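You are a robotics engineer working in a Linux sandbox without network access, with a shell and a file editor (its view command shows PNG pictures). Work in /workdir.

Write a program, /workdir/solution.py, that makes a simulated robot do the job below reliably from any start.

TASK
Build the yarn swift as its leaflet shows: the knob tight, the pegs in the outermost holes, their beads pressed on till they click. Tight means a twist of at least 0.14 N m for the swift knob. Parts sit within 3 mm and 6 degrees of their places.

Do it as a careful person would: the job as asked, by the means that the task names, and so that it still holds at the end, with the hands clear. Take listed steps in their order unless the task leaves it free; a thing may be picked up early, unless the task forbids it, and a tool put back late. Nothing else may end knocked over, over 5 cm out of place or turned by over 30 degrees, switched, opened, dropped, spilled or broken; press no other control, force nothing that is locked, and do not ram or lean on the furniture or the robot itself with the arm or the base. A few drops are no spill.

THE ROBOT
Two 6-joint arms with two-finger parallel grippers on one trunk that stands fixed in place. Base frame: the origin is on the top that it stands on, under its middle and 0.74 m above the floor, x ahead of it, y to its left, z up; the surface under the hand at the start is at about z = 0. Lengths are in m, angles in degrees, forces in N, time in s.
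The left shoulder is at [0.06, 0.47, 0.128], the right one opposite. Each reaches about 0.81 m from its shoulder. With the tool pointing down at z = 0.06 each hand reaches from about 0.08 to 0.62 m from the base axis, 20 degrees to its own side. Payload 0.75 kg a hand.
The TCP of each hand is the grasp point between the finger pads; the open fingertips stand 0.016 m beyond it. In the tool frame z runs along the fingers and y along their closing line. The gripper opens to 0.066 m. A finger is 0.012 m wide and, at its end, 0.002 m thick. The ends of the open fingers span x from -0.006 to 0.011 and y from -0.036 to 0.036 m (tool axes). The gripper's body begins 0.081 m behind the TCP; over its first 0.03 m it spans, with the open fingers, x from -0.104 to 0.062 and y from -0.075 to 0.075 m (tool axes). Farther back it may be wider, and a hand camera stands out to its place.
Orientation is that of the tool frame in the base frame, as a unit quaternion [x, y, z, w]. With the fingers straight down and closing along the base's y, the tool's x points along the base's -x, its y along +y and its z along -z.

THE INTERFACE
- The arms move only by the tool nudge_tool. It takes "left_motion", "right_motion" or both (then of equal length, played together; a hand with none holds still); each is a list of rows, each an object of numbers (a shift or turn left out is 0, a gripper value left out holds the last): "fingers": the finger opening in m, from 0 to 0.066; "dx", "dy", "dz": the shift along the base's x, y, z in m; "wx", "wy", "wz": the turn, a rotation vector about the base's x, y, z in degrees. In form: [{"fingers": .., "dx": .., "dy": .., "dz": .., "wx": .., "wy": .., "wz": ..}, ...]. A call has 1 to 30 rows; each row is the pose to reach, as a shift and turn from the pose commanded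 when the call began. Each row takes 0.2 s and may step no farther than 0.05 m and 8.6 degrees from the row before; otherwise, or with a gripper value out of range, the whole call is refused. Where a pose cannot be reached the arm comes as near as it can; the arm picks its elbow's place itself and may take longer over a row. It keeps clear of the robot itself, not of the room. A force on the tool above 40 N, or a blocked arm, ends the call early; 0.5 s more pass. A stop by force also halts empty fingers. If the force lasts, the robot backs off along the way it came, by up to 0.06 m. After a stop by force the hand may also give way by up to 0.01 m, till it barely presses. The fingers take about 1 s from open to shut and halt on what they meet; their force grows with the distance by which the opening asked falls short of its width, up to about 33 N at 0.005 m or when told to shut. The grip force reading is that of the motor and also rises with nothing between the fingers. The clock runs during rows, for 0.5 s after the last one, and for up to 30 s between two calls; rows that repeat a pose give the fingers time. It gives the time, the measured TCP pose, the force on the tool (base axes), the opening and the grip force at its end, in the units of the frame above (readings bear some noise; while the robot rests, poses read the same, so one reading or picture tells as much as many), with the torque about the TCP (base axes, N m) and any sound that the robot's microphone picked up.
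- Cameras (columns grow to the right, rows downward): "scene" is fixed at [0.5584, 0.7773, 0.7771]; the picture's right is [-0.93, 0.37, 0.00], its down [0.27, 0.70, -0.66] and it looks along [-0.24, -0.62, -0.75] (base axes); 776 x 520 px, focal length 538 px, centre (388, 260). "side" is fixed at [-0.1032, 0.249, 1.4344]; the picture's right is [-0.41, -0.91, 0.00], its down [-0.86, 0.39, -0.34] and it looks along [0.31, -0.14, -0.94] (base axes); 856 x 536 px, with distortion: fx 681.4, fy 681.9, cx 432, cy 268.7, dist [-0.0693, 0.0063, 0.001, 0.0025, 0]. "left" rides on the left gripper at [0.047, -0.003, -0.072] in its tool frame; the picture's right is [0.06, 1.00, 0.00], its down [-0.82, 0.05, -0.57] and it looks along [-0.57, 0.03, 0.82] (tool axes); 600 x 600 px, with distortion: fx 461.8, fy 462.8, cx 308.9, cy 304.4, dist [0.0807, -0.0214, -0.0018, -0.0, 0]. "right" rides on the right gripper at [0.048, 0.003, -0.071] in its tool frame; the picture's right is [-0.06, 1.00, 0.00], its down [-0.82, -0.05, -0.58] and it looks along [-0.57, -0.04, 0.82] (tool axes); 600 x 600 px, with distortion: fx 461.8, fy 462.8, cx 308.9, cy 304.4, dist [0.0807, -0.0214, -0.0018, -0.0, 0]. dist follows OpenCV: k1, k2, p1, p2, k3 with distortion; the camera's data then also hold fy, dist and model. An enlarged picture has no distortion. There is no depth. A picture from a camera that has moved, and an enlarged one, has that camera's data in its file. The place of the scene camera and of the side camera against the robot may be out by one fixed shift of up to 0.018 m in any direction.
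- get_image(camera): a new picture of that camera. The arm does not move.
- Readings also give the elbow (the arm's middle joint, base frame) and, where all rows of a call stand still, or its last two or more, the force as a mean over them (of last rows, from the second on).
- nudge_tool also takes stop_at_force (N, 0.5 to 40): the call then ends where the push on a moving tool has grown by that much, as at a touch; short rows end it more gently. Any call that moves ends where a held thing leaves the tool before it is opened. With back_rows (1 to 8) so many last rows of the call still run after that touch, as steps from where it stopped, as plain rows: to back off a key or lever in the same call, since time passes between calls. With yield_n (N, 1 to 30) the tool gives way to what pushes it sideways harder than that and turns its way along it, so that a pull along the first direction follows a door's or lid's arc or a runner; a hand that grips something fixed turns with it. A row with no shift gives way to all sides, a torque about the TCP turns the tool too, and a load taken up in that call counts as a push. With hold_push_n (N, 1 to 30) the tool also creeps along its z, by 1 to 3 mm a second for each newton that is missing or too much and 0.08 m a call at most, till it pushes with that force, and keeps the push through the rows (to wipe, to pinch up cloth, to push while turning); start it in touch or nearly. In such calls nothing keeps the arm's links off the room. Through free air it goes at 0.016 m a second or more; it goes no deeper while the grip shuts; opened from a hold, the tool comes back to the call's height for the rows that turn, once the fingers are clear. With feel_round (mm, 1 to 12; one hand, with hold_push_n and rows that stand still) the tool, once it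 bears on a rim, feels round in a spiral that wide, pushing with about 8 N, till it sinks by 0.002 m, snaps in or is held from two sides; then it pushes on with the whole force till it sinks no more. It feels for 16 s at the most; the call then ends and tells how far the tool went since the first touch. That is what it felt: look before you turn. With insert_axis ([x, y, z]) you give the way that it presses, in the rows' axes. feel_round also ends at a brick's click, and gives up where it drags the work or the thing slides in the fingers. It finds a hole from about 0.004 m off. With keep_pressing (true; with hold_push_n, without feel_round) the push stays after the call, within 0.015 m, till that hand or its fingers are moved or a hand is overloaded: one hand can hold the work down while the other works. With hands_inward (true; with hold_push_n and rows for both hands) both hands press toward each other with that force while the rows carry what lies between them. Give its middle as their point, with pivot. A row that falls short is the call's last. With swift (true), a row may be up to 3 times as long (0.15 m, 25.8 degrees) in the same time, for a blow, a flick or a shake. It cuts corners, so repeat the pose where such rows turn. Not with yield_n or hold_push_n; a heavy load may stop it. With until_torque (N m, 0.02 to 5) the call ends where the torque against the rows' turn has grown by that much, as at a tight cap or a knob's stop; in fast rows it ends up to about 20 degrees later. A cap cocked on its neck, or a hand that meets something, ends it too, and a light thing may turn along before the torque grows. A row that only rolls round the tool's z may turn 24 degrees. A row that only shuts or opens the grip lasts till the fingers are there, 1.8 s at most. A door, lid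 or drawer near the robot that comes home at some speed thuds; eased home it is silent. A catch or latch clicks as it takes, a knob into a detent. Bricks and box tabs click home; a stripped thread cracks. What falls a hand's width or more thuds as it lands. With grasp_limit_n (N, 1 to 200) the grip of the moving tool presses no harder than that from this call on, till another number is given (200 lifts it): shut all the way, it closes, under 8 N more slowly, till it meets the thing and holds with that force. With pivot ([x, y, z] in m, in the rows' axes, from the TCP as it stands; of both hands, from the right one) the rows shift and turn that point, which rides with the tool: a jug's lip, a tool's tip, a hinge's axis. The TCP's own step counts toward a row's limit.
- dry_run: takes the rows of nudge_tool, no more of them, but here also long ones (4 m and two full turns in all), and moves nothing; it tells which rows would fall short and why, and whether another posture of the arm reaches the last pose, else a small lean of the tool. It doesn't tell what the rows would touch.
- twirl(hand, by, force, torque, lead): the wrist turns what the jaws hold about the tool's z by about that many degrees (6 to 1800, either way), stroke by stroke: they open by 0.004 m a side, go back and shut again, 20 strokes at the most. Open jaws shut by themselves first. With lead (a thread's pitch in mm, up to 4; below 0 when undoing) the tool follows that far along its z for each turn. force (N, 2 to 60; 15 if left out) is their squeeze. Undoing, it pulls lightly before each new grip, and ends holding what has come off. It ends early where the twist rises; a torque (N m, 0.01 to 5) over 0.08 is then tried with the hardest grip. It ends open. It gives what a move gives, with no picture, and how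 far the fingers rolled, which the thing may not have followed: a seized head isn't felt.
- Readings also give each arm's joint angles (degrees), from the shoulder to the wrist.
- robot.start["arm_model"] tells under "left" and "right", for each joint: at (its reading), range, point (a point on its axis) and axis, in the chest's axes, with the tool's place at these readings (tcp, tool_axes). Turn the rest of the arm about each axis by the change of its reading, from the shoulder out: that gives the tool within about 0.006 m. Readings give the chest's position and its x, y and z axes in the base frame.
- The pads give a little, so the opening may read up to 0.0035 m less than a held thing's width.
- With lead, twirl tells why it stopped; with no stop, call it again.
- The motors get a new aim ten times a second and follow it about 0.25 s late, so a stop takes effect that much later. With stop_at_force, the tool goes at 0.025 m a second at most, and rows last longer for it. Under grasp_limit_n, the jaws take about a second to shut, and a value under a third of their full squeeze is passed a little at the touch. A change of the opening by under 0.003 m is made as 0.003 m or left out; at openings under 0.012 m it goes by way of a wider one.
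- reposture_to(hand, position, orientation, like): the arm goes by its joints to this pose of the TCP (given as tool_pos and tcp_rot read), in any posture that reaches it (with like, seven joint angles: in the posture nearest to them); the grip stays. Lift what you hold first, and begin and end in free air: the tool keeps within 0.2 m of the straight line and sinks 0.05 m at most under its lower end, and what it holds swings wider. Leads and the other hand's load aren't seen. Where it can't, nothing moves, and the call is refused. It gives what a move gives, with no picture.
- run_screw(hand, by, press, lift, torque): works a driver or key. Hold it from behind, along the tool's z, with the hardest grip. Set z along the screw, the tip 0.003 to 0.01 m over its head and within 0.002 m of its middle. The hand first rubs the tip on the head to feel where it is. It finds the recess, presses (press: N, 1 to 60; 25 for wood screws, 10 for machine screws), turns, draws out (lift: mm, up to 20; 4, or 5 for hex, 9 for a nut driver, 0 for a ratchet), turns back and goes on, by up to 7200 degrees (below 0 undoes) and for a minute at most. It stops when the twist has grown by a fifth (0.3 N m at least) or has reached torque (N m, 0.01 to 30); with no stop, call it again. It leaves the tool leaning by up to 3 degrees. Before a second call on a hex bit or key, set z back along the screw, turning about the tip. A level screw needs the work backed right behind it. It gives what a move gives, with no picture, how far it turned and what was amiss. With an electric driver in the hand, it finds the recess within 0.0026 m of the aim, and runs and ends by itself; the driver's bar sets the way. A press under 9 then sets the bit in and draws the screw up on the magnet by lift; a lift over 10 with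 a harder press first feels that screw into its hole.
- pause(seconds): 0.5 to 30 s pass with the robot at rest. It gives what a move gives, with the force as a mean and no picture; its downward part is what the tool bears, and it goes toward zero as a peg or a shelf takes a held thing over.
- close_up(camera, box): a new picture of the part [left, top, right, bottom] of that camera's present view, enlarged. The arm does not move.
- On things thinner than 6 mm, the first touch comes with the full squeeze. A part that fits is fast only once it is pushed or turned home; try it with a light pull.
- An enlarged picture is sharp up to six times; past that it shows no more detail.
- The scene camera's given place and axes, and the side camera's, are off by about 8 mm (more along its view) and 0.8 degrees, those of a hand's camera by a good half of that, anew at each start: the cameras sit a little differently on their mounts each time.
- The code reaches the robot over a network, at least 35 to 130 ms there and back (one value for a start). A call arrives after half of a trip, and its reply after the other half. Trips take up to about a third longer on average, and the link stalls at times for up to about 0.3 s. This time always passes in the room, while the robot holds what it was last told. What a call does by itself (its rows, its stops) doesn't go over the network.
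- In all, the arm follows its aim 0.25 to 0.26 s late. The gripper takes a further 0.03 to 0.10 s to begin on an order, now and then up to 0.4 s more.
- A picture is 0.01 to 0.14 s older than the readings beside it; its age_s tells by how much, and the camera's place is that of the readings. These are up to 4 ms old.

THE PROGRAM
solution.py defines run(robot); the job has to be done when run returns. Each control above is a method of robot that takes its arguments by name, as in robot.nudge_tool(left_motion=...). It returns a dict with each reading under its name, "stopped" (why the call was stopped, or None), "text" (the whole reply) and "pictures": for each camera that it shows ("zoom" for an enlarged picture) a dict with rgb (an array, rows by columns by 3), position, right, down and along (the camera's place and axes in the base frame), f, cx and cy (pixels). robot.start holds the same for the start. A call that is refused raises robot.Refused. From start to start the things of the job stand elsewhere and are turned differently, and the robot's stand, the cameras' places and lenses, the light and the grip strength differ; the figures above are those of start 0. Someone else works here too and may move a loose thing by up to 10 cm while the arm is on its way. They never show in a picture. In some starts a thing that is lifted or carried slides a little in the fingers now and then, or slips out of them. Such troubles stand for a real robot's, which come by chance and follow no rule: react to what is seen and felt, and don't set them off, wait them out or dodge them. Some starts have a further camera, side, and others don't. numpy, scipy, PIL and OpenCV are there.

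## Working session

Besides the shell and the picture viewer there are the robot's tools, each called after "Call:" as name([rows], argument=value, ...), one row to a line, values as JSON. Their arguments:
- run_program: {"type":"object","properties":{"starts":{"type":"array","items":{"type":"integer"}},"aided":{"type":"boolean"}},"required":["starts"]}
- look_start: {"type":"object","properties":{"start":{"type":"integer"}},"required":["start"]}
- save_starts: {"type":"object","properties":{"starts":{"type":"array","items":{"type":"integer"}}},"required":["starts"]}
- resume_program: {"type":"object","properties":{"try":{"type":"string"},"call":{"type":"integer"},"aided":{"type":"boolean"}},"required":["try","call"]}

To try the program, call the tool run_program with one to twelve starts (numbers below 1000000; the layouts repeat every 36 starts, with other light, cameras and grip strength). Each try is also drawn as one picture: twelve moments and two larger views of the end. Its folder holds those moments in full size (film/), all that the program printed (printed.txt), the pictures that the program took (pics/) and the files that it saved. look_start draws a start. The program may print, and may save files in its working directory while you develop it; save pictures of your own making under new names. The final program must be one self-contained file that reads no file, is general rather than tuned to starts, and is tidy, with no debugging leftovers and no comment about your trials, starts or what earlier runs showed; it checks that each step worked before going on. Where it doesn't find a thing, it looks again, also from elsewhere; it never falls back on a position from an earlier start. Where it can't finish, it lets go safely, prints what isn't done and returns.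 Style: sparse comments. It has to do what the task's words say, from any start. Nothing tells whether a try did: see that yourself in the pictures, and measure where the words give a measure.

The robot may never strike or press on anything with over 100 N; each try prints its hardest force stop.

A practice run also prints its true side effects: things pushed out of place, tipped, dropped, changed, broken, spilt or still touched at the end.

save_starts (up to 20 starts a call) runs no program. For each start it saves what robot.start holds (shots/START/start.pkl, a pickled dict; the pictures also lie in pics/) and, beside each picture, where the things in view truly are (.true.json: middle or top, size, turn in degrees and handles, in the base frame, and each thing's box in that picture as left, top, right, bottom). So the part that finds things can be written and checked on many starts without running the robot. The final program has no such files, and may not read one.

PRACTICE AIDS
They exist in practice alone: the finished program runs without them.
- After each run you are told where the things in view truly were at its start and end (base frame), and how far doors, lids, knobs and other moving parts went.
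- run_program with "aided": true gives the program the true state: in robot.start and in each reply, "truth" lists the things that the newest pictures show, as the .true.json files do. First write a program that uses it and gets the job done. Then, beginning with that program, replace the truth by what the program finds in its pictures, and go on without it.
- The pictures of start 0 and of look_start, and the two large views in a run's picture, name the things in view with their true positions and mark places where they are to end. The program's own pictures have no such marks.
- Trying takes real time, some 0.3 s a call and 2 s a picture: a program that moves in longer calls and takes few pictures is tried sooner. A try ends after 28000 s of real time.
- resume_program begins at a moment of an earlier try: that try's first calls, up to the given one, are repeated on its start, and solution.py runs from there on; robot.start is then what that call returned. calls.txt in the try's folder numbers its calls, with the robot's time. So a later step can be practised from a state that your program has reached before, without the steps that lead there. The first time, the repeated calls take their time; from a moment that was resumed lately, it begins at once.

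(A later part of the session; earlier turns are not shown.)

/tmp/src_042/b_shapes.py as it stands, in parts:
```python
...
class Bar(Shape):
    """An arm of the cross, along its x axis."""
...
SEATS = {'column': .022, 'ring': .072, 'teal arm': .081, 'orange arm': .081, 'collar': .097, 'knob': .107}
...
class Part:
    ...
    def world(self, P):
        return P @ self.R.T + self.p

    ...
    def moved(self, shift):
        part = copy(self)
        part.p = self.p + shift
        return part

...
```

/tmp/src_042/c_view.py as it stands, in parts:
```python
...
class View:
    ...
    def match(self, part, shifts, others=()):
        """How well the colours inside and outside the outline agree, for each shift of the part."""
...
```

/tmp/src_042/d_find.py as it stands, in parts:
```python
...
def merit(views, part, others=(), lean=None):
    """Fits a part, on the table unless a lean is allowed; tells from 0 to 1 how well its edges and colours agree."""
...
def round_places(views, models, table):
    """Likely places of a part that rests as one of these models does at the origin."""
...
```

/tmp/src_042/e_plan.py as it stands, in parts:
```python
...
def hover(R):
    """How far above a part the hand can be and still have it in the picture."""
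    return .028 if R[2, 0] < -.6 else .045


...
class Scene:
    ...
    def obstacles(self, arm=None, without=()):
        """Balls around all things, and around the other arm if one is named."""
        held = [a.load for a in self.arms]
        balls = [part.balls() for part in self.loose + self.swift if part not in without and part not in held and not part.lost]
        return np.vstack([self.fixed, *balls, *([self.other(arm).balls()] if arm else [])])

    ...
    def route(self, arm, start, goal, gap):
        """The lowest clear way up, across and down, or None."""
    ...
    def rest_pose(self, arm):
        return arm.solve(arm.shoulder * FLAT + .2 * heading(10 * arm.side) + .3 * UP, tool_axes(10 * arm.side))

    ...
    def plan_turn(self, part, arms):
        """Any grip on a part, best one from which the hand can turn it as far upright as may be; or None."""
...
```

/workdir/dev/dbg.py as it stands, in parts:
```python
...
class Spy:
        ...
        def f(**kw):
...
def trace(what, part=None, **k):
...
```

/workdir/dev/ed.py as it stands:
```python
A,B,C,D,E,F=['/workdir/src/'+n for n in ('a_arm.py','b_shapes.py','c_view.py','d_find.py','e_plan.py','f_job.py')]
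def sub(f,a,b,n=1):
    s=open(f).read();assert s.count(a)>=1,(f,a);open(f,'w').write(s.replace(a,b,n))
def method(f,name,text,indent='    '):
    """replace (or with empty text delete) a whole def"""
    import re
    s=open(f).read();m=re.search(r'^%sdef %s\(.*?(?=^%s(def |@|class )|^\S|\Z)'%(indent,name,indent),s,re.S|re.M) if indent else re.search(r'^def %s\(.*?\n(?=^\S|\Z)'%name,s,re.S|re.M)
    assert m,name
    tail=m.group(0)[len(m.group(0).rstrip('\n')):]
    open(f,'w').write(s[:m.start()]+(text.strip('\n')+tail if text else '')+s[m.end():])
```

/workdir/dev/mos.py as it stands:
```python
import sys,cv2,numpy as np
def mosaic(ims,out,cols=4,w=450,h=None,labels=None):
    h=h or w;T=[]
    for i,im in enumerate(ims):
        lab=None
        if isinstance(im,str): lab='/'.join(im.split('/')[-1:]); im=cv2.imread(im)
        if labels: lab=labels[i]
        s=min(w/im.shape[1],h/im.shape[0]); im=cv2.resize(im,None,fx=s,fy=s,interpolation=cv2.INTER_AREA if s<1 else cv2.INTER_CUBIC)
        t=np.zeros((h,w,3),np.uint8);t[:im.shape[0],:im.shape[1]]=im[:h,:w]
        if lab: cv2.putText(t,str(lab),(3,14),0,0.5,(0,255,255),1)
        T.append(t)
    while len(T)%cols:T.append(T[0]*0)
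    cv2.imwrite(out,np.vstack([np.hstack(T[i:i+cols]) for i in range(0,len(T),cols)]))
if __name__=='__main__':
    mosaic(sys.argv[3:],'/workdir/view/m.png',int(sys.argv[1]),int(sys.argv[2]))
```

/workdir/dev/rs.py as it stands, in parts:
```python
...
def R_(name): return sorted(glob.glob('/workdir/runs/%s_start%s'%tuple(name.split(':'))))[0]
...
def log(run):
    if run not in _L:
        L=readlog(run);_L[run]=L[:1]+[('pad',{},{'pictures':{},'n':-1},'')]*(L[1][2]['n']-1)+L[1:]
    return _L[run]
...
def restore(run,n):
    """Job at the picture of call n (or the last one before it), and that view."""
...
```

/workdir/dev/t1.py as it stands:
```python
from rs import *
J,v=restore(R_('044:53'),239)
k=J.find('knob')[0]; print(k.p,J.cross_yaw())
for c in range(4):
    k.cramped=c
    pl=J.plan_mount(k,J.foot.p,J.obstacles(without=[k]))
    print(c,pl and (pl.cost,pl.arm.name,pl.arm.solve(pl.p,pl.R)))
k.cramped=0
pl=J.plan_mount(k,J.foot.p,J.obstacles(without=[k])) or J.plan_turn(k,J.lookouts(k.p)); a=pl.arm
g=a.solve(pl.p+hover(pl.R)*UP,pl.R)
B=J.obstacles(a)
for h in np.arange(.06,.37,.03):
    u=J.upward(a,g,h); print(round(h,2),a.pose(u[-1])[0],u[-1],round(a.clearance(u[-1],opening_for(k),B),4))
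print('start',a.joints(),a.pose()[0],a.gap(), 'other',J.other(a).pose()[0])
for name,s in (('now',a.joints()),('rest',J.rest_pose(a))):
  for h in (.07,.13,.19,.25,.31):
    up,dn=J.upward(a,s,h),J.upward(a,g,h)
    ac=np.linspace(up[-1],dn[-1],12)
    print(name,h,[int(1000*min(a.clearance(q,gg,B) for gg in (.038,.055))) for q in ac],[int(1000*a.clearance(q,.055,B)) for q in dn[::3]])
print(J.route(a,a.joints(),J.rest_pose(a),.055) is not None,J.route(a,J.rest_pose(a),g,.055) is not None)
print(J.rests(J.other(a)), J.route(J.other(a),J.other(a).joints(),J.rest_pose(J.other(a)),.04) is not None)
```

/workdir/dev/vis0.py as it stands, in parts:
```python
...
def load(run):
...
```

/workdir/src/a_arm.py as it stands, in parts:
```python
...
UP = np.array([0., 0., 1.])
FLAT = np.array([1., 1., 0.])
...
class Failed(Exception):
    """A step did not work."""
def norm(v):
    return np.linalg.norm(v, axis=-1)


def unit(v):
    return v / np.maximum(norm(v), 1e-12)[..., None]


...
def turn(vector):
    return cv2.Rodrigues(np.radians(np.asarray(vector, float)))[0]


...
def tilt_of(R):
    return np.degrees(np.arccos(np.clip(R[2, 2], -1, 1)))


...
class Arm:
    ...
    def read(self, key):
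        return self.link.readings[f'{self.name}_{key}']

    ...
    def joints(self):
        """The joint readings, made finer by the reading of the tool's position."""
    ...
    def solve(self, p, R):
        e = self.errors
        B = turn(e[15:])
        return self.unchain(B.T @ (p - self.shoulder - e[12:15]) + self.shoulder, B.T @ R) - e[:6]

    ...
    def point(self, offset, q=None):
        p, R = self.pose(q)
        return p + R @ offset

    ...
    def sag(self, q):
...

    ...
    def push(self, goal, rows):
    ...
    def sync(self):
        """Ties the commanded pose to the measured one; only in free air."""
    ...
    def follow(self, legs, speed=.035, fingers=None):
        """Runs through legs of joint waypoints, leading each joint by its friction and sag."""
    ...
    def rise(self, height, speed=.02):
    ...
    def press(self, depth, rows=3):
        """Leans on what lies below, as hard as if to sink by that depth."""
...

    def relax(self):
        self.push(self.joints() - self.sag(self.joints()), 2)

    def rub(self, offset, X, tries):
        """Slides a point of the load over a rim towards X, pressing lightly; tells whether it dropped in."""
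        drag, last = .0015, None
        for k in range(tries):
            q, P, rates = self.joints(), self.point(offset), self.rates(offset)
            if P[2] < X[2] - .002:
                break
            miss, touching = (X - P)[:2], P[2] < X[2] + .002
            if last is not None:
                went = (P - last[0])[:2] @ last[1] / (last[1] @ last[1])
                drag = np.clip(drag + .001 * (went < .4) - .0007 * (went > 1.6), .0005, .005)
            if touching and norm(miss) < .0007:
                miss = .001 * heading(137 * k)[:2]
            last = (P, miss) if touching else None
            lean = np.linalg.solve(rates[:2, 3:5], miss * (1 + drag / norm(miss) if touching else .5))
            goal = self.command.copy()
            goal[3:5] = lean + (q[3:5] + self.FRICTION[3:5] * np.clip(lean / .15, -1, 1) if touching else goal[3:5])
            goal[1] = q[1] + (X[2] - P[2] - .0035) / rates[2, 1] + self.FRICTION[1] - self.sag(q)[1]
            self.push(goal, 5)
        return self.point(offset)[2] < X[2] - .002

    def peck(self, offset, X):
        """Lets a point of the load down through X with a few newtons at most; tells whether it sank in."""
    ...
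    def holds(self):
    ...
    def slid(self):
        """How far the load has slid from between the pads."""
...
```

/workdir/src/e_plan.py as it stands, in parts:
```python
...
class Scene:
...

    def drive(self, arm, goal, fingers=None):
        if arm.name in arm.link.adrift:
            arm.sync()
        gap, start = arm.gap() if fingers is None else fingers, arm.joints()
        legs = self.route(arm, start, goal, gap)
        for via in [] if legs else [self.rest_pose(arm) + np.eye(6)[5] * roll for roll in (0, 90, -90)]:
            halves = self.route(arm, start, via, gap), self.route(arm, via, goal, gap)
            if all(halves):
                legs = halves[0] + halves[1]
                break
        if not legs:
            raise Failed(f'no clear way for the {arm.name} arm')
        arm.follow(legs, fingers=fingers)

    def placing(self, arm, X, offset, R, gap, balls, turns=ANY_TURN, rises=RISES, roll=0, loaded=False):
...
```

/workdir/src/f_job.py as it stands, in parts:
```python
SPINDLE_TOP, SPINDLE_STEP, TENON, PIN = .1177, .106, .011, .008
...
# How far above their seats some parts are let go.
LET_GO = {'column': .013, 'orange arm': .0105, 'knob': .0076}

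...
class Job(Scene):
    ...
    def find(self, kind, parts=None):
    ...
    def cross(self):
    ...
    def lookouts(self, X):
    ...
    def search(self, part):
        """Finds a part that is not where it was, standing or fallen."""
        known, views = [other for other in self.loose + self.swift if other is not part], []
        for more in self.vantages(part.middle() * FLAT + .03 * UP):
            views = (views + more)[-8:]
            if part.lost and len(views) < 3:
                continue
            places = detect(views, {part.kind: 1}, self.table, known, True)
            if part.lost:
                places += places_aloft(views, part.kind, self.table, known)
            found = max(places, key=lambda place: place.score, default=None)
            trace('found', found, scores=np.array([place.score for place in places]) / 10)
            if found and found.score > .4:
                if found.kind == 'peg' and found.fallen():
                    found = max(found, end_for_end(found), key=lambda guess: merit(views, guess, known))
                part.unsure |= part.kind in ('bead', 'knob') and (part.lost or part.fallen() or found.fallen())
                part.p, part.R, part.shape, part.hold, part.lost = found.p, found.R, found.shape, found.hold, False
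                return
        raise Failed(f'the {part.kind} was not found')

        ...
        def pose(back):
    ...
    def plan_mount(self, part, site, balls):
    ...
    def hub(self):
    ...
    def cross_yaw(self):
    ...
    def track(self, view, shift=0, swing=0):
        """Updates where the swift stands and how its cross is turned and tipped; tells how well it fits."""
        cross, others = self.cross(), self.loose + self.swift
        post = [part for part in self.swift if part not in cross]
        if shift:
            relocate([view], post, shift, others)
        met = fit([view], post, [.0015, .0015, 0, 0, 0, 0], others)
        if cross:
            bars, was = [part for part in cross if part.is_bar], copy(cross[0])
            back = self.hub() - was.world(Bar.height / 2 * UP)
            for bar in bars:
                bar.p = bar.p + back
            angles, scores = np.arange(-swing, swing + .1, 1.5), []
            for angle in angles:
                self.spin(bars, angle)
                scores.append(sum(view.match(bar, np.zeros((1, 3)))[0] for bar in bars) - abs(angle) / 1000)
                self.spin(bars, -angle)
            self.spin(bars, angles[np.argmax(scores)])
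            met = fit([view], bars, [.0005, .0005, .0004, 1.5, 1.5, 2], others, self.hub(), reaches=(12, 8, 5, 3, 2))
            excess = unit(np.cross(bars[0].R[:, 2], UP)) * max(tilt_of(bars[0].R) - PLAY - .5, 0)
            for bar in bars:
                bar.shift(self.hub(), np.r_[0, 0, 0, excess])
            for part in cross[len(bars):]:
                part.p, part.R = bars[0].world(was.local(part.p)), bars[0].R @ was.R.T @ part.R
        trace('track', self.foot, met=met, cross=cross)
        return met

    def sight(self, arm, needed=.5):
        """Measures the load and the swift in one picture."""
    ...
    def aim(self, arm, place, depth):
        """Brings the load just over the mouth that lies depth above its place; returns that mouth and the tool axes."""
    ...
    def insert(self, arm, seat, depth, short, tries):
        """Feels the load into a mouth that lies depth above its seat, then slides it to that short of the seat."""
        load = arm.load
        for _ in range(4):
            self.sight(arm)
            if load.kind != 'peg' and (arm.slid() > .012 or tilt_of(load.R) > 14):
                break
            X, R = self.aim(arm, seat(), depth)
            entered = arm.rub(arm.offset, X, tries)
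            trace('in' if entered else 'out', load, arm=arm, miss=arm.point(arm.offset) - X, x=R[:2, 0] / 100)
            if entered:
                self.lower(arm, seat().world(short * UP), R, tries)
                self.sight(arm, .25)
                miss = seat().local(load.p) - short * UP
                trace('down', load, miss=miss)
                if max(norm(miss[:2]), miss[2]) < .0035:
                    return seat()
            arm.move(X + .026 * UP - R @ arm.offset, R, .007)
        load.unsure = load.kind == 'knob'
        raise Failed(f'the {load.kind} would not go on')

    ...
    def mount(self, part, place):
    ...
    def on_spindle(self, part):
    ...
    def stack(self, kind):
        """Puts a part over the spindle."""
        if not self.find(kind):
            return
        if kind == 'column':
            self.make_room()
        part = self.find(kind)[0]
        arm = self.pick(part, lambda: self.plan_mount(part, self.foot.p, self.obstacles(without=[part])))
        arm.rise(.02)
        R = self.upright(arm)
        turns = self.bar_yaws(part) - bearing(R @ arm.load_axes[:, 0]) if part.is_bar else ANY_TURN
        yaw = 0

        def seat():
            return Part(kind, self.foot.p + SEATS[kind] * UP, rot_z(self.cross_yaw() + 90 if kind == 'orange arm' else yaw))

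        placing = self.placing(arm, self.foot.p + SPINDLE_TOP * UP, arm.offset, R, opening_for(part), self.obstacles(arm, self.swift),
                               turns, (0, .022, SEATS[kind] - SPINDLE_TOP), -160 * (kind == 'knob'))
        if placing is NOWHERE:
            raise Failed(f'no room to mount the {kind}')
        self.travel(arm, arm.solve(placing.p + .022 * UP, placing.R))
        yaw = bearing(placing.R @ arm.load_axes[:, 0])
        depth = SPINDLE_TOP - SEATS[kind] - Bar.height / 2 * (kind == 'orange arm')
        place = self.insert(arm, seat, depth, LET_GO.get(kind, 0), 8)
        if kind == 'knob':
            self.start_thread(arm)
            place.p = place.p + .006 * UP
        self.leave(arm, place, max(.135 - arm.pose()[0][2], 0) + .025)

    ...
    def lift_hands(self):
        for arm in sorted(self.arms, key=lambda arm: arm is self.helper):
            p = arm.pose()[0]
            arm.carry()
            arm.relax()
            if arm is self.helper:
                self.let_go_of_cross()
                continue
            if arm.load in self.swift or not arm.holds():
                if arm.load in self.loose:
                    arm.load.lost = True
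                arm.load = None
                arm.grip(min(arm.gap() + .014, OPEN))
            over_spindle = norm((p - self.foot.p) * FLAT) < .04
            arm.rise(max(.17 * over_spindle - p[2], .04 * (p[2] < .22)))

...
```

```bash
cd /workdir && sed -n 100,140p runs/044_start46/trace.txt | cut -c1-240; cat > dev/t2.py <<'EOF'
from rs import *
L=log(R_('044:46'))
J,v=restore(R_('044:46'),223)
a=J.arms[0]
for l in L[222:238]:
    d=l[2]
    if 'right_tool_pos' in d:
        J.link.readings=d
        print(d['n'],l[0],d['stack'][2:5],(a.point(a.offset)*1000).round(1),d['right_wrist_force'],d.get('heard'),a.joints().round(1))
EOF
cd dev && python3 t2.py
```

```text
214 315s confirm knob [179.5,-280.5,-0.0] err[-3.5,-1.5,0.0] tilt0/0.0 score=0.48 both=[0.5]
217 319s over knob [179.5,-280.5,-0.0] r g55.2 F[-0.9,0.0,-3.3] cost0.5 pitch0 miss=[-0.1,0.1,0.0]
219 320s load knob [180.3,-279.5,0.3] err[-2.7,-0.5,0.3] tilt0/0.0 r g32.5 F[-0.5,0.8,-0.2] off[0.0,0.2,19.1] met=0.35 moved=[-1.3,-0.2,-0.3]
223 330s load knob [248.0,10.3,141.1] err[-0.0,-0.7,2.1] tilt1/0.2 r g32.2 F[5.1,12.0,2.7] off[-1.3,0.0,18.7] met=0.45 moved=[-1.1,1.5,-0.1]
223 330s track foot [247.2,10.6,0.0] err[-1.8,-2.4,0.0] tilt0/0.0 yaw-50.0 tilt0.7 (-50,0) met=0.90
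225 333s aim knob [248.0,10.3,141.1] r g32.2 F[-0.3,0.7,3.6] miss=[-0.3,0.0,4.9] X=[247.2,10.6,117.7]
233 345s in knob [248.0,10.3,141.1] r g32.2 F[-1.4,-1.2,-1.2] miss=[-3.9,0.5,-2.1] x=[7.0,7.1]
234 345s load knob [243.7,11.4,115.8] err[-0.0,-0.4,1.8] tilt0/1.8 r g32.2 F[-1.4,-1.2,-1.2] off[-2.4,1.5,18.6] met=0.43 moved=[0.5,-0.1,-0.2]
234 345s track foot [247.2,10.9,0.0] err[3.2,-1.1,0.0] tilt0/0.0 yaw-45.6 tilt0.7 (-45,0) met=0.87
234 345s down knob [243.7,11.4,115.8] miss=[3.5,-0.5,1.2]
236 347s load knob [246.3,6.5,129.6] err[-0.7,-1.1,1.6] tilt2/2.0 r g32.2 F[-3.3,-11.1,-16.7] off[-1.9,1.4,18.4] met=0.41 moved=[-0.7,0.2,0.2]
236 347s track foot [246.8,10.8,0.0] err[-1.2,3.8,-14.0] tilt1/0.0 yaw-45.9 tilt3.2 (-46,1) met=0.25
236 347s track foot [242.2,7.2,0.0] err[-5.8,0.2,-14.0] tilt1/0.0 yaw-45.6 tilt3.2 (-46,1) met=0.38
236 347s FAILED the swift is not where it was tb=
242 ['run', 'follow', 'drive', 'park']  stopped in row 5 (right hand): the force on the tool passed its limit at 40 N (the readings are from
242 354s FAILED the right arm was stopped: stopped in row 5 (right hand): the force on the tool passed its limit at 40 N (the readings are from after the stop); the c tb=
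249 ['run', 'follow', 'drive', 'park']  stopped in row 4 (right hand): the force on the tool passed its limit at 40 N (the readings are from
249 362s FAILED the right arm was stopped: stopped in row 4 (right hand): the force on the tool passed its limit at 40 N (the readings are from after the stop); the c tb=
256 ['run', 'follow', 'drive', 'park']  stopped in row 4 (right hand): the force on the tool passed its limit at 40 N (the readings are from
256 369s FAILED the right arm was stopped: stopped in row 4 (right hand): the force on the tool passed its limit at 40 N (the readings are from after the stop); the c tb=
263 ['run', 'follow', 'drive', 'park']  stopped in row 6 (right hand): the force on the tool passed its limit at 40 N (the readings are from
263 376s FAILED the right arm was stopped: stopped in row 6 (right hand): the force on the tool passed its limit at 40 N (the readings are from after the stop); the c tb=
270 ['run', 'follow', 'drive', 'park']  stopped in row 6 (right hand): the force on the tool passed its limit at 40 N (the readings are from
270 384s FAILED the right arm was stopped: stopped in row 6 (right hand): the force on the tool passed its limit at 40 N (the readings are from after the stop); the c tb=
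281 400s track foot [240.7,7.4,0.0] err[-72.3,58.4,0.0] tilt0/0.0 yaw-28.9 tilt2.8 (-90,0) met=0.09
283 403s found scores=[]
285 407s found scores=[]
287 413s found scores=[]
297 426s found scores=[]
308 437s found scores=[]
327 492s found foot [310.0,-54.3,0.0] err[-3.0,-3.3,0.0] tilt0/0.0 scores=[21.2]
349 556s found foot [310.9,-53.8,0.0] err[-2.1,-2.8,0.0] tilt0/0.0 scores=[31.1]
367 604s found foot [308.1,-56.0,0.0] err[-4.9,-5.0,0.0] tilt0/0.0 scores=[19.8]
367 604s FAILED the foot was not found tb=
222 nudge_tool ['run', 'follow', 'drive'] [247.7  12.1 141. ] [5.1, 12.0, 2.7] None [  68.3   33.6   53.2    1.3   91.7 -153. ]
224 nudge_tool ['run', 'follow', 'move'] [247.1  13.  123.7] [6.0, 12.5, 3.3] None [  68.4   33.6   56.5    1.4   88.4 -153. ]
225 nudge_tool ['run', 'push', 'nudge'] [246.6  12.4 122.5] [-0.3, 0.7, 3.6] None [  68.4   33.6   56.7    1.5   88.4 -153. ]
226 nudge_tool ['run', 'push', 'rub'] [247.2  12.4 119. ] [-4.6, -12.7, 1.2] None [  68.4   34.    56.7    1.2   88.4 -153. ]
227 nudge_tool ['run', 'push', 'rub'] [247.4  13.8 118.4] [-1.6, -4.0, 3.8] None [  68.4   34.1   56.6    1.4   88.  -153. ]
228 nudge_tool ['run', 'push', 'rub'] [248.4  13.9 115.7] [1.7, 3.6, 3.6] None [  68.2   34.4   56.6    1.5   87.9 -153. ]
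229 nudge_tool ['run', 'push', 'rub'] [248.4  13.9 115.7] [0.5, -2.3, -0.7] None [  68.2   34.4   56.6    1.6   87.9 -153. ]
230 nudge_tool ['run', 'push', 'rub'] [248.3  13.8 115.7] [5.0, 7.9, 4.2] None [  68.2   34.4   56.6    1.7   88.  -153. ]
231 nudge_tool ['run', 'push', 'rub'] [247.9  13.5 115.9] [1.6, 2.8, -0.7] None [  68.    34.4   56.6    2.1   88.1 -153.1]
232 nudge_tool ['run', 'push', 'rub'] [247.   12.9 116. ] [-0.9, -3.9, -2.5] None [  68.    34.4   56.5    2.4   88.3 -153.1]
233 nudge_tool ['run', 'push', 'rub'] [243.1  12.8 115.5] [-1.4, -1.2, -1.2] None [  68.2   34.5   56.5    2.7   88.7 -153.1]
235 nudge_tool ['run', 'follow', 'move'] [246.    8.5 129.5] [-3.3, -11.1, -16.7] None [  68.4   34.5   53.8    1.1   92.2 -152.8]
237 nudge_tool ['run', 'push', 'relax'] [245.    6.4 119.9] [0.5, 1.2, -9.5] None [  68.5   34.9   54.9    1.1   91.7 -152.8]
```

```bash
cd /workdir/dev && cat off.py | head -60; cat > t3.py <<'EOF'
from rs import *
run=R_('044:46')
for ns in ((283,),(283,285,287),(289,291,293,295,297),(313,315,317,319,321,323,325,327)):
    V=[]
    for n in ns:
        J,v=restore(run,n);V.append(v)
    for known in (J.loose+J.swift[1:],J.loose):
        P=round_places(V,[Part('foot',[0,0,0])],J.table)
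        print(ns,[(p.p,round(merit(V,p,known),2),p.p) for p in P[:3]])
EOF
python3 t3.py; python3 rs.py 044:46 281 283 285 287
```

```text
import sys,glob,pickle,time,os
sys.path.insert(0,'/workdir/dev')
for f in sorted(glob.glob('/workdir/src/*.py')): exec(compile(open(f).read(),f,'exec'))
from mos import mosaic
np.set_printoptions(precision=4,suppress=True,linewidth=200)
KIND={'swift foot':'foot','turned column':'column','bearing ring':'ring','brass collar':'collar','teal swift arm':'teal arm','orange swift arm':'orange arm','swift peg':'peg','swift knob':'knob','peg bead':'bead'}
def true_parts(T): return [Part(KIND[t['name']],[*t['centre'][:2],t['foot_top_z'][0]],rot_z(t['yaw'])) for t in T if t['name'] in KIND]
def readlog(run):
    LOG=pickle.load(open(run+'/log.pkl','rb'));fs=sorted((f for f in glob.glob(run+'/pics/*.png') if not f.split('/')[-1].startswith('000_')),key=lambda f:int(f.split('/')[-1].split('_')[0]))
    L=[l for l in LOG[1:] if l[2]['pictures']];fs=fs[len(fs)-len(L):]
    for l,f in zip(L,fs): l[2]['file']=f
    return LOG
def picture(d):
    pic=dict(list(d['pictures'].values())[0]);pic['rgb']=cv2.imread(d['file'])[:,:,::-1].copy();return pic
def views(run):
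    LOG=readlog(run)
    class Rb: start=LOG[0][2]
    link=Link(Rb);arms={n:Arm(link,n) for n in('left','right')};V=[];T={}
    for name,kw,d,tag in LOG[1:]:
        if 'left_tool_pos' in d: link.readings=d
        if d['pictures']:
            v=View(arms[kw['camera']],picture(d));v.tag=tag;v.n=d['n'];v.truth=d.get('truth');V.append(v)
            for t in d.get('truth',[]): T.setdefault((t['name'],tuple(t['centre'])),t)
    return list(arms.values()),V,list(T.values())
def draw(v,parts,mask=True):
    im=v.rgb[:,:,::-1].copy()
    if mask: cv2.drawContours(im,cv2.findContours(np.uint8(v.free),cv2.RETR_LIST,cv2.CHAIN_APPROX_NONE)[0],-1,(255,0,255),1)
    for o in parts:
        for q in v.project(v.outline(o,parts,5)[0]): cv2.circle(im,(int(q[0]*16),int(q[1]*16)),10,(0,0,255),-1,cv2.LINE_AA,4)
    return im
(283,) []
(283,) []
(283, 285, 287) []
(283, 285, 287) []
(289, 291, 293, 295, 297) [(array([ 0.31 , -0.055,  0.   ]), np.float64(0.07), array([ 0.3082, -0.0562,  0.    ]))]
(289, 291, 293, 295, 297) [(array([ 0.31 , -0.055,  0.   ]), np.float64(0.29), array([ 0.3114, -0.0549,  0.    ]))]
(313, 315, 317, 319, 321, 323, 325, 327) [(array([ 0.31  , -0.0525,  0.    ]), np.float64(0.22), array([ 0.31  , -0.0541,  0.    ]))]
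(313, 315, 317, 319, 321, 323, 325, 327) [(array([ 0.31  , -0.0525,  0.    ]), np.float64(0.22), array([ 0.3102, -0.0544,  0.    ]))]
```

View /workdir/view/m.png

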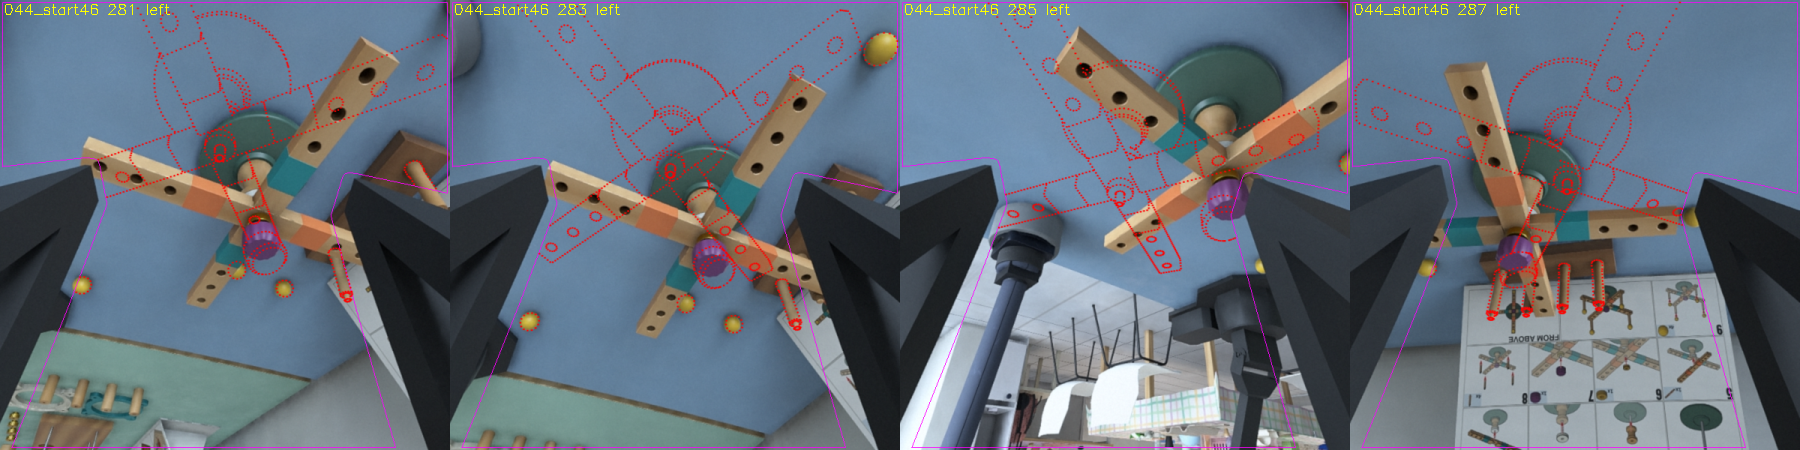

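```bash
cd /workdir && cp -r src /tmp/src_044 && cat > /tmp/e1.py <<'EOF'
import sys; sys.path.insert(0,'dev')
from ed import *
sub(A,'''    def rub(self, offset, X, tries):
        """Slides a point of the load over a rim towards X, pressing lightly; tells whether it dropped in."""''','''    def rub(self, offset, X, tries, drop=.002):
        """Slides a point of the load over a rim towards X, pressing lightly; tells whether it dropped in."""''')
sub(A,'''            if P[2] < X[2] - .002:
                break
            miss, touching''','''            if P[2] < X[2] - drop:
                break
            miss, touching''')
sub(A,'''        return self.point(offset)[2] < X[2] - .002

    def peck''','''        return self.point(offset)[2] < X[2] - drop

    def peck''')
sub(A,'''    def relax(self):
        self.push(self.joints() - self.sag(self.joints()), 2)
''','''    def relax(self):
        self.push(self.joints() - self.sag(self.joints()), 2)

    def tug(self):
        """Pulls lightly upward; tells whether the load came along."""
        self.relax()
        height = self.pose()[0][2]
        self.press(-.007)
        trace('pull', self.load, arm=self, rose=self.pose()[0] - height * UP)
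        return self.pose()[0][2] > height + .0035
''')
sub(F,'''        depth = SPINDLE_TOP - SEATS[kind] - Bar.height / 2 * (kind == 'orange arm')
        place = self.insert(arm, seat, depth, LET_GO.get(kind, 0), 8)
        if kind == 'knob':
            self.start_thread(arm)
            place.p = place.p + .006 * UP
''','''        depth = SPINDLE_TOP - SEATS[kind] - Bar.height / 2 * (kind == 'orange arm')
        place = self.start_thread(arm, seat, depth) if kind == 'knob' else self.insert(arm, seat, depth, LET_GO.get(kind, 0), 8)
''')
method(F,'start_thread','''
    def start_thread(self, arm, seat, depth):
        """Feels the knob onto the spindle and gives it its first turn, until it stands a light pull."""
        knob = arm.load
        for _ in range(3):
            self.sight(arm)
            if arm.slid() > .012 or tilt_of(knob.R) > 14:
                break
            X, _ = self.aim(arm, seat(), depth)
            arm.rub(arm.offset, X, 8, .0012)
            trace('in', knob, arm=arm, miss=arm.point(arm.offset) - X)
            arm.press(.004)
            roll = arm.command[5]
            if arm.roll(162 - roll, 14, until_torque=.12):
                # Cocked on the thread: undo the turn.
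                arm.roll(roll - arm.command[5], 14)
            if not arm.tug():
                self.sight(arm, .25)
                return seat().moved(.006 * UP)
            arm.rise(.018, .007)
            arm.roll(roll - arm.command[5])
        knob.unsure = True
        raise Failed('the knob has not taken the thread')
''')
sub(F,'''        load.unsure = load.kind == 'knob'
        raise Failed(f'the {load.kind} would not go on')''','''        raise Failed(f'the {load.kind} would not go on')''')
sub(F,"""LET_GO = {'column': .013, 'orange arm': .0105, 'knob': .0076}""","""LET_GO = {'column': .013, 'orange arm': .0105}""")
sub(F,'''            if arm.load in self.swift or not arm.holds():
                if arm.load in self.loose:''','''            if arm.holds() and arm.load in self.find('knob') and self.on_spindle(arm.load) and not arm.tug():
                self.mount(arm.load, Part('knob', self.foot.p + arm.load.p * UP))
            if arm.load in self.swift or not arm.holds():
                if arm.load in self.loose:''')
sub(F,'''            excess = unit(np.cross(bars[0].R[:, 2], UP))''','''            drift = (bars[0].world(Bar.height / 2 * UP) - self.hub()) * FLAT
            for part in post * int(met > .6 and norm(drift) > .003):
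                part.p = part.p + drift
            excess = unit(np.cross(bars[0].R[:, 2], UP))''')
sub(F,"""        trace('track', self.foot, met=met, cross=cross)""","""        trace('track', self.foot, met=met, cross=cross, drift=drift if cross else 0)""")
sub(F,'''        known, views = [other for other in self.loose + self.swift if other is not part], []
        for more in''','''        known, views = [other for other in self.loose + self.swift * (part is not self.foot) if other is not part], []
        for more in''')
sub(F,'''            if found and found.score > .4:''','''            if found and found.score > (.2 if part is self.foot else .4):''')
method(E,'drive','''
    def drive(self, arm, goal, fingers=None):
        """Goes to these joints; where there is no direct way, with the arm drawn in."""
        if arm.name in arm.link.adrift:
            arm.sync()
        gap, start, rest = arm.gap() if fingers is None else fingers, arm.joints(), self.rest_pose(arm)
        here, there = (np.r_[q[0], rest[1:5], q[5]] for q in (start, goal))
        for vias in [], [there], [here], [here, there], *([rest + np.eye(6)[5] * roll] for roll in (0, 90, -90)):
            stops = [start, *vias, goal]
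            ways = [self.route(arm, a, b, gap) for a, b in zip(stops, stops[1:])]
            if all(ways):
                return arm.follow(sum(ways, []), fingers=fingers)
        raise Failed(f'no clear way for the {arm.name} arm')
''')
EOF
python3 /tmp/e1.py && cd dev && cat > t4.py <<'EOF'
from rs import *
J,v=restore(R_('044:53'),239)
k=J.find('knob')[0]; print(k.p,J.cross_yaw())
pl=J.plan_mount(k,J.foot.p,J.obstacles(without=[k])) or J.plan_turn(k,J.lookouts(k.p)); a=pl.arm
g=a.solve(pl.p+hover(pl.R)*UP,pl.R)
print(pl.cost,a.name,g,a.joints())
start,rest=a.joints(),J.rest_pose(a)
for s in start,rest:
  here, there = (np.r_[q[0], rest[1:5], q[5]] for q in (s, g))
  for vias in [], [there], [here], [here, there]:
    t=time.time();stops=[s,*vias,g]
    print([J.route(a,x,y,.055) is not None for x,y in zip(stops,stops[1:])],round(time.time()-t,1))
EOF
python3 t4.py; python3 t1.py
```

```text
[-0.0205  0.1218 -0.    ] -14.988973243316423
0.759628838445098 left [-101.7686    7.79    113.2737   -1.2864   60.3416   30.8465] [ -9.1622 -28.5681 103.2637  -1.6631 106.4353  -1.7   ]
[False] 1.9
[True, True] 0.1
[True, False] 1.8
[True, True, True] 0.1
[False] 1.8
[True, True] 0.1
[True, False] 1.8
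[True, True, True] 0.1
[-0.0205  0.1218 -0.    ] -14.988973243316423
0 (np.float64(0.759628838445098), 'left', array([-101.728 ,   12.7256,  116.5594,   -1.2472,   52.1202,   30.8183]))
1 (np.float64(0.6895611195813256), 'left', array([-101.728 ,   12.7256,  116.5594,   -1.2472,   52.1202,   30.8183]))
2 (np.float64(0.6895611195813256), 'left', array([-101.728 ,   12.7256,  116.5594,   -1.2472,   52.1202,   30.8183]))
3 (np.float64(0.5321608400769093), 'left', array([-101.728 ,   12.7256,  116.5594,   -1.2472,   52.1202,   30.8183]))
0.06 [-0.0205  0.1218  0.064 ] [-101.7686    7.79    113.2737   -1.2864   60.3416   30.8465] 0.0247
0.09 [-0.0205  0.1218  0.09  ] [-101.7921    5.4486  110.8092   -1.3029   65.1476   30.8579] 0.0258
0.12 [-0.0205  0.1218  0.12  ] [-101.8192    3.2308  107.4589   -1.3174   70.7157   30.8679] 0.0277
0.15 [-0.0205  0.1218  0.15  ] [-101.8463    1.541   103.5659   -1.3278   76.2986   30.8754] 0.0263
0.18 [-0.0205  0.1218  0.18  ] [-101.8734    0.3854   99.1192   -1.3345   81.9009   30.8813] 0.023
0.21 [-0.0205  0.1218  0.21  ] [-101.9005   -0.2282   94.0904   -1.338    87.5434   30.8864] 0.0196
0.24 [-0.0205  0.1218  0.24  ] [-101.9276   -0.2842   88.4251   -1.3383   93.2647   30.8916] 0.0163
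0.27 [-0.0205  0.1218  0.27  ] [-101.9547    0.2499   82.0285   -1.3352   99.1272   30.8979] 0.013
0.3 [-0.0205  0.1218  0.3   ] [-101.9819    1.4398   74.7358   -1.3282  105.2301   30.9066] 0.0097
0.33 [-0.0205  0.1218  0.33  ] [-102.009     3.4176   66.2466   -1.3159  111.7416   30.9199] 0.0065
0.36 [-0.0205  0.1218  0.36  ] [-102.0361    6.4752   55.9384   -1.2954  118.9922   30.9422] 0.0032
start [ -9.1622 -28.5681 103.2637  -1.6631 106.4353  -1.7   ] [0.2541 0.4355 0.3003] 0.042 other [0.2217 0.0833 0.1606]
now 0.07 [146, 143, 102, 61, 21, -5, -5, -5, -5, 2, -23, 24] [24]
now 0.13 [146, 144, 105, 67, 26, 0, -5, -16, -5, -5, -18, 28] [24, 26, 28]
now 0.19 [146, 146, 109, 74, 42, 24, -5, -21, 4, 15, -11, 22] [24, 26, 28, 25]
now 0.25 [146, 148, 114, 83, 50, 32, -2, -17, 12, 26, -5, 16] [24, 26, 28, 25, 20, 16]
now 0.31 [142, 142, 123, 88, 58, 42, 11, 9, 17, 30, 0, 9] [24, 26, 28, 24, 20, 16, 12, 9]
rest 0.07 [146, 143, 102, 60, 21, -5, -5, -5, -5, 2, -23, 24] [24]
rest 0.13 [146, 144, 105, 66, 26, 0, -6, -16, -5, -5, -18, 28] [24, 26, 28]
rest 0.19 [146, 146, 109, 73, 42, 23, -5, -22, 3, 15, -11, 22] [24, 26, 28, 25]
rest 0.25 [146, 147, 113, 82, 49, 31, -4, -18, 11, 26, -5, 16] [24, 26, 28, 25, 20, 16]
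rest 0.31 [142, 142, 123, 87, 56, 41, 10, 9, 16, 30, 0, 9] [24, 26, 28, 24, 20, 16, 12, 9]
True False
False True
```

```bash
cd /workdir/dev && cat > t5.py <<'EOF'
from rs import *
import re
for run in sorted(glob.glob('/workdir/runs/04[0-4]_start*')):
    T=open(run+'/trace.txt').read().split('\n')
    for l in T:
        m=re.match(r'(\d+) \d+s aim knob \S+ (\w) .*X=\[(.*)\]',l)
        if not m: continue
        n=int(m[1]);X=np.array(eval(m[3]))/1000
        try: J,v=restore(run,n)
        except Exception as e: continue
        L=log(run);a=v.arm
        # load offset as measured in that picture: take it from the next state
        nxt=[e[2] for e in L[n:] if 'state' in e[2]][0]['state']['arms'][a.name]
        off=nxt[3];o=[]
        for e in L[n+1:n+10]:
            if 'rub' not in e[2]['stack']: break
            J.link.readings=e[2];d=(a.point(off)-X)*1000;o.append('%.1f(%.1f)'%(d[2],norm(d[:2])))
        print(run[-11:],' '.join(o))
    _L=globals().get('_L');import rs;rs._L.clear()
EOF
python3 t5.py
```

```text
041_start13 -0.4(1.7) -3.2(0.9)
041_start25 2.0(0.6) 2.0(0.6) 2.1(0.7) 2.0(0.8) 2.1(0.5) 2.1(0.5) 2.0(0.5) 2.0(0.4)
041_start25 3.5(0.4) 3.4(0.4) 3.4(0.8) 3.4(0.8) 3.4(0.6) 3.4(0.5) 3.4(0.5) 3.5(0.3)
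041_start25 3.8(0.8) 3.8(1.0) 3.8(1.0) 3.8(1.1) 3.8(1.0) 3.7(1.0) 3.7(1.0) 3.7(0.9)
041_start25 3.6(0.3) 3.8(0.3) 3.8(0.4) 3.8(0.6) 3.7(0.8) 3.8(0.7) 3.8(0.7) 3.8(0.6)
041_start25 3.3(0.7) 3.3(0.9) 3.3(0.9) 3.3(1.0) 3.3(1.0) 3.3(1.0) 3.3(0.7) 3.3(0.5)
041_start25 3.9(0.6) 3.9(0.6) 3.9(0.5) 3.9(0.4) 3.9(0.4) 4.0(0.2) 3.9(0.3) 3.9(0.5)
041_start25 3.6(0.8) 3.6(0.9) 3.6(1.0) 3.5(1.3) 3.6(1.2) 3.5(1.1) 3.6(0.8) 3.5(0.6)
041_start25 3.5(0.5) 3.5(1.0) 3.3(1.1) 3.3(1.4) 3.2(1.3) 3.3(1.3) 3.3(1.2) 3.4(0.6)
041_start25 3.3(0.2) 3.3(0.4) 3.3(0.5) 3.3(0.5) 3.3(0.4) 3.3(0.4) 3.3(0.3) 3.3(0.3)
041_start25 3.3(1.1) 3.3(1.0) 3.3(1.0) 3.3(1.0) 3.2(0.8) 3.2(0.8) 3.2(0.7) 3.2(0.6)
041_start25 3.6(0.8) 3.6(0.9) 3.6(0.8) 3.6(0.6) 3.6(0.3) 3.5(0.3) 3.5(0.4) 3.5(0.4)
041_start25 3.3(0.8) 3.3(1.0) 3.3(1.0) 3.2(0.9) 3.3(1.0) 3.3(0.7) 3.2(0.5) 3.2(0.5)
041_start25 4.2(0.6) 4.2(0.6) 4.2(0.5) 4.2(0.6) 3.9(0.8) 3.9(1.1) 4.0(1.1) 3.9(1.1)
041_start25 4.6(0.6) 4.5(0.7) 4.5(0.8) 4.7(0.9) 4.6(0.8) 4.5(0.9) 4.6(1.1) 4.6(0.9)
041_start25 4.2(0.6) 4.3(0.6) 4.2(0.8) 4.2(0.8) 4.2(0.8) 4.1(0.8) 4.0(0.7) 4.0(0.6)
041_start25 4.8(1.0) 4.7(1.5) 4.8(1.4) 4.8(1.1) 4.7(1.3) 4.7(1.6) 4.7(0.3) 4.6(0.2)
041_start25 2.6(0.7) 2.4(1.8) 2.5(2.0) 2.5(1.9) 2.5(1.7) 2.6(0.5) 2.5(1.0) 2.5(1.0)
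041_start25 3.6(1.0) 3.6(1.0) 3.5(1.1) 3.6(1.2) 3.6(1.0) 3.6(0.9) 3.5(0.7) 3.5(0.6)
041_start25 3.6(0.7) 3.6(0.9) 3.5(1.1) 3.5(1.1) 3.5(1.1) 3.5(1.1) 3.6(0.7) 3.5(0.5)
041_start25 3.5(0.2) 3.5(0.5) 3.3(0.7) 3.3(0.9) 3.3(1.0) 3.3(1.0) 3.3(0.9) 3.5(0.4)
041_start25 2.5(0.5) 2.5(0.6) 2.5(0.5) 2.5(0.3) 2.5(0.3) 2.3(0.3) 2.3(0.7) 2.6(0.9)
041_start25 3.8(0.6) 3.9(0.7) 3.9(0.6) 3.8(0.6) 3.8(0.8) 3.8(1.0) 3.8(1.1) 3.7(1.0)
041_start25 3.5(1.1) 3.5(1.3) 3.5(1.4) 3.4(1.4) 3.5(1.1) 3.5(0.6) 3.4(0.5) 3.1(0.1)
041_start25 2.9(0.8) 2.9(0.9) 2.9(1.1) 2.9(1.1) 2.9(1.0) 2.9(1.0) 2.9(1.0) 2.9(0.8)
041_start28 -2.9(0.9)
041_start30 -3.3(0.6)
041_start31 -2.3(1.1)
042_start32 1.3(2.9) -2.4(1.1)
042_start33 -2.4(0.9)
042_start34 -1.7(0.7) -1.9(1.0) -1.9(1.0) -2.0(0.9) -1.8(0.5) -2.1(0.7)
042_start37 1.2(1.4) -2.3(1.3)
042_start38 -2.3(0.7)
042_start39 -2.9(0.9)
042_start40 1.2(1.6) -1.9(0.5) -1.9(0.5) -1.9(0.6) -2.0(0.4) -2.0(0.5)
042_start41 -2.6(1.0)
042_start42 -2.5(0.3)
042_start43 -2.3(0.6)
042_start44 -2.3(0.8)
042_start45 -2.2(0.9)
044_start46 1.5(0.3) 0.8(1.5) -1.9(2.2) -1.9(2.1) -1.9(2.0) -1.7(1.5) -1.6(0.5) -2.1(3.8)
044_start47 -2.2(0.8)
044_start48 -1.9(0.9) -1.8(0.7) -1.8(0.6) -2.4(0.8)
044_start49 -3.3(1.3)
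044_start50 -2.6(1.7)
044_start51 -1.2(0.6) -1.2(0.7) -1.4(0.3) -2.2(1.1)
044_start52 0.3(0.2) -2.6(1.2)
044_start54 -1.8(1.0) -1.8(1.0) -1.8(0.9) -1.8(0.8) -1.8(0.7) -1.7(0.6) -1.8(0.6) -1.7(0.5)
044_start54 1.5(1.0) 1.4(0.9) 1.4(0.8) -1.7(1.5) -1.7(1.5) -1.9(1.4) -1.9(1.3) -1.9(1.2)
044_start54 -0.6(0.8) -1.9(0.9) -1.9(0.8) -1.8(0.6) -2.0(0.8) -1.9(0.4) -2.1(1.0)
044_start55 -2.6(0.2)
044_start56 0.2(0.9) -1.8(1.5) -1.9(1.3) -2.9(1.8)
044_start57 -2.6(0.5)
```

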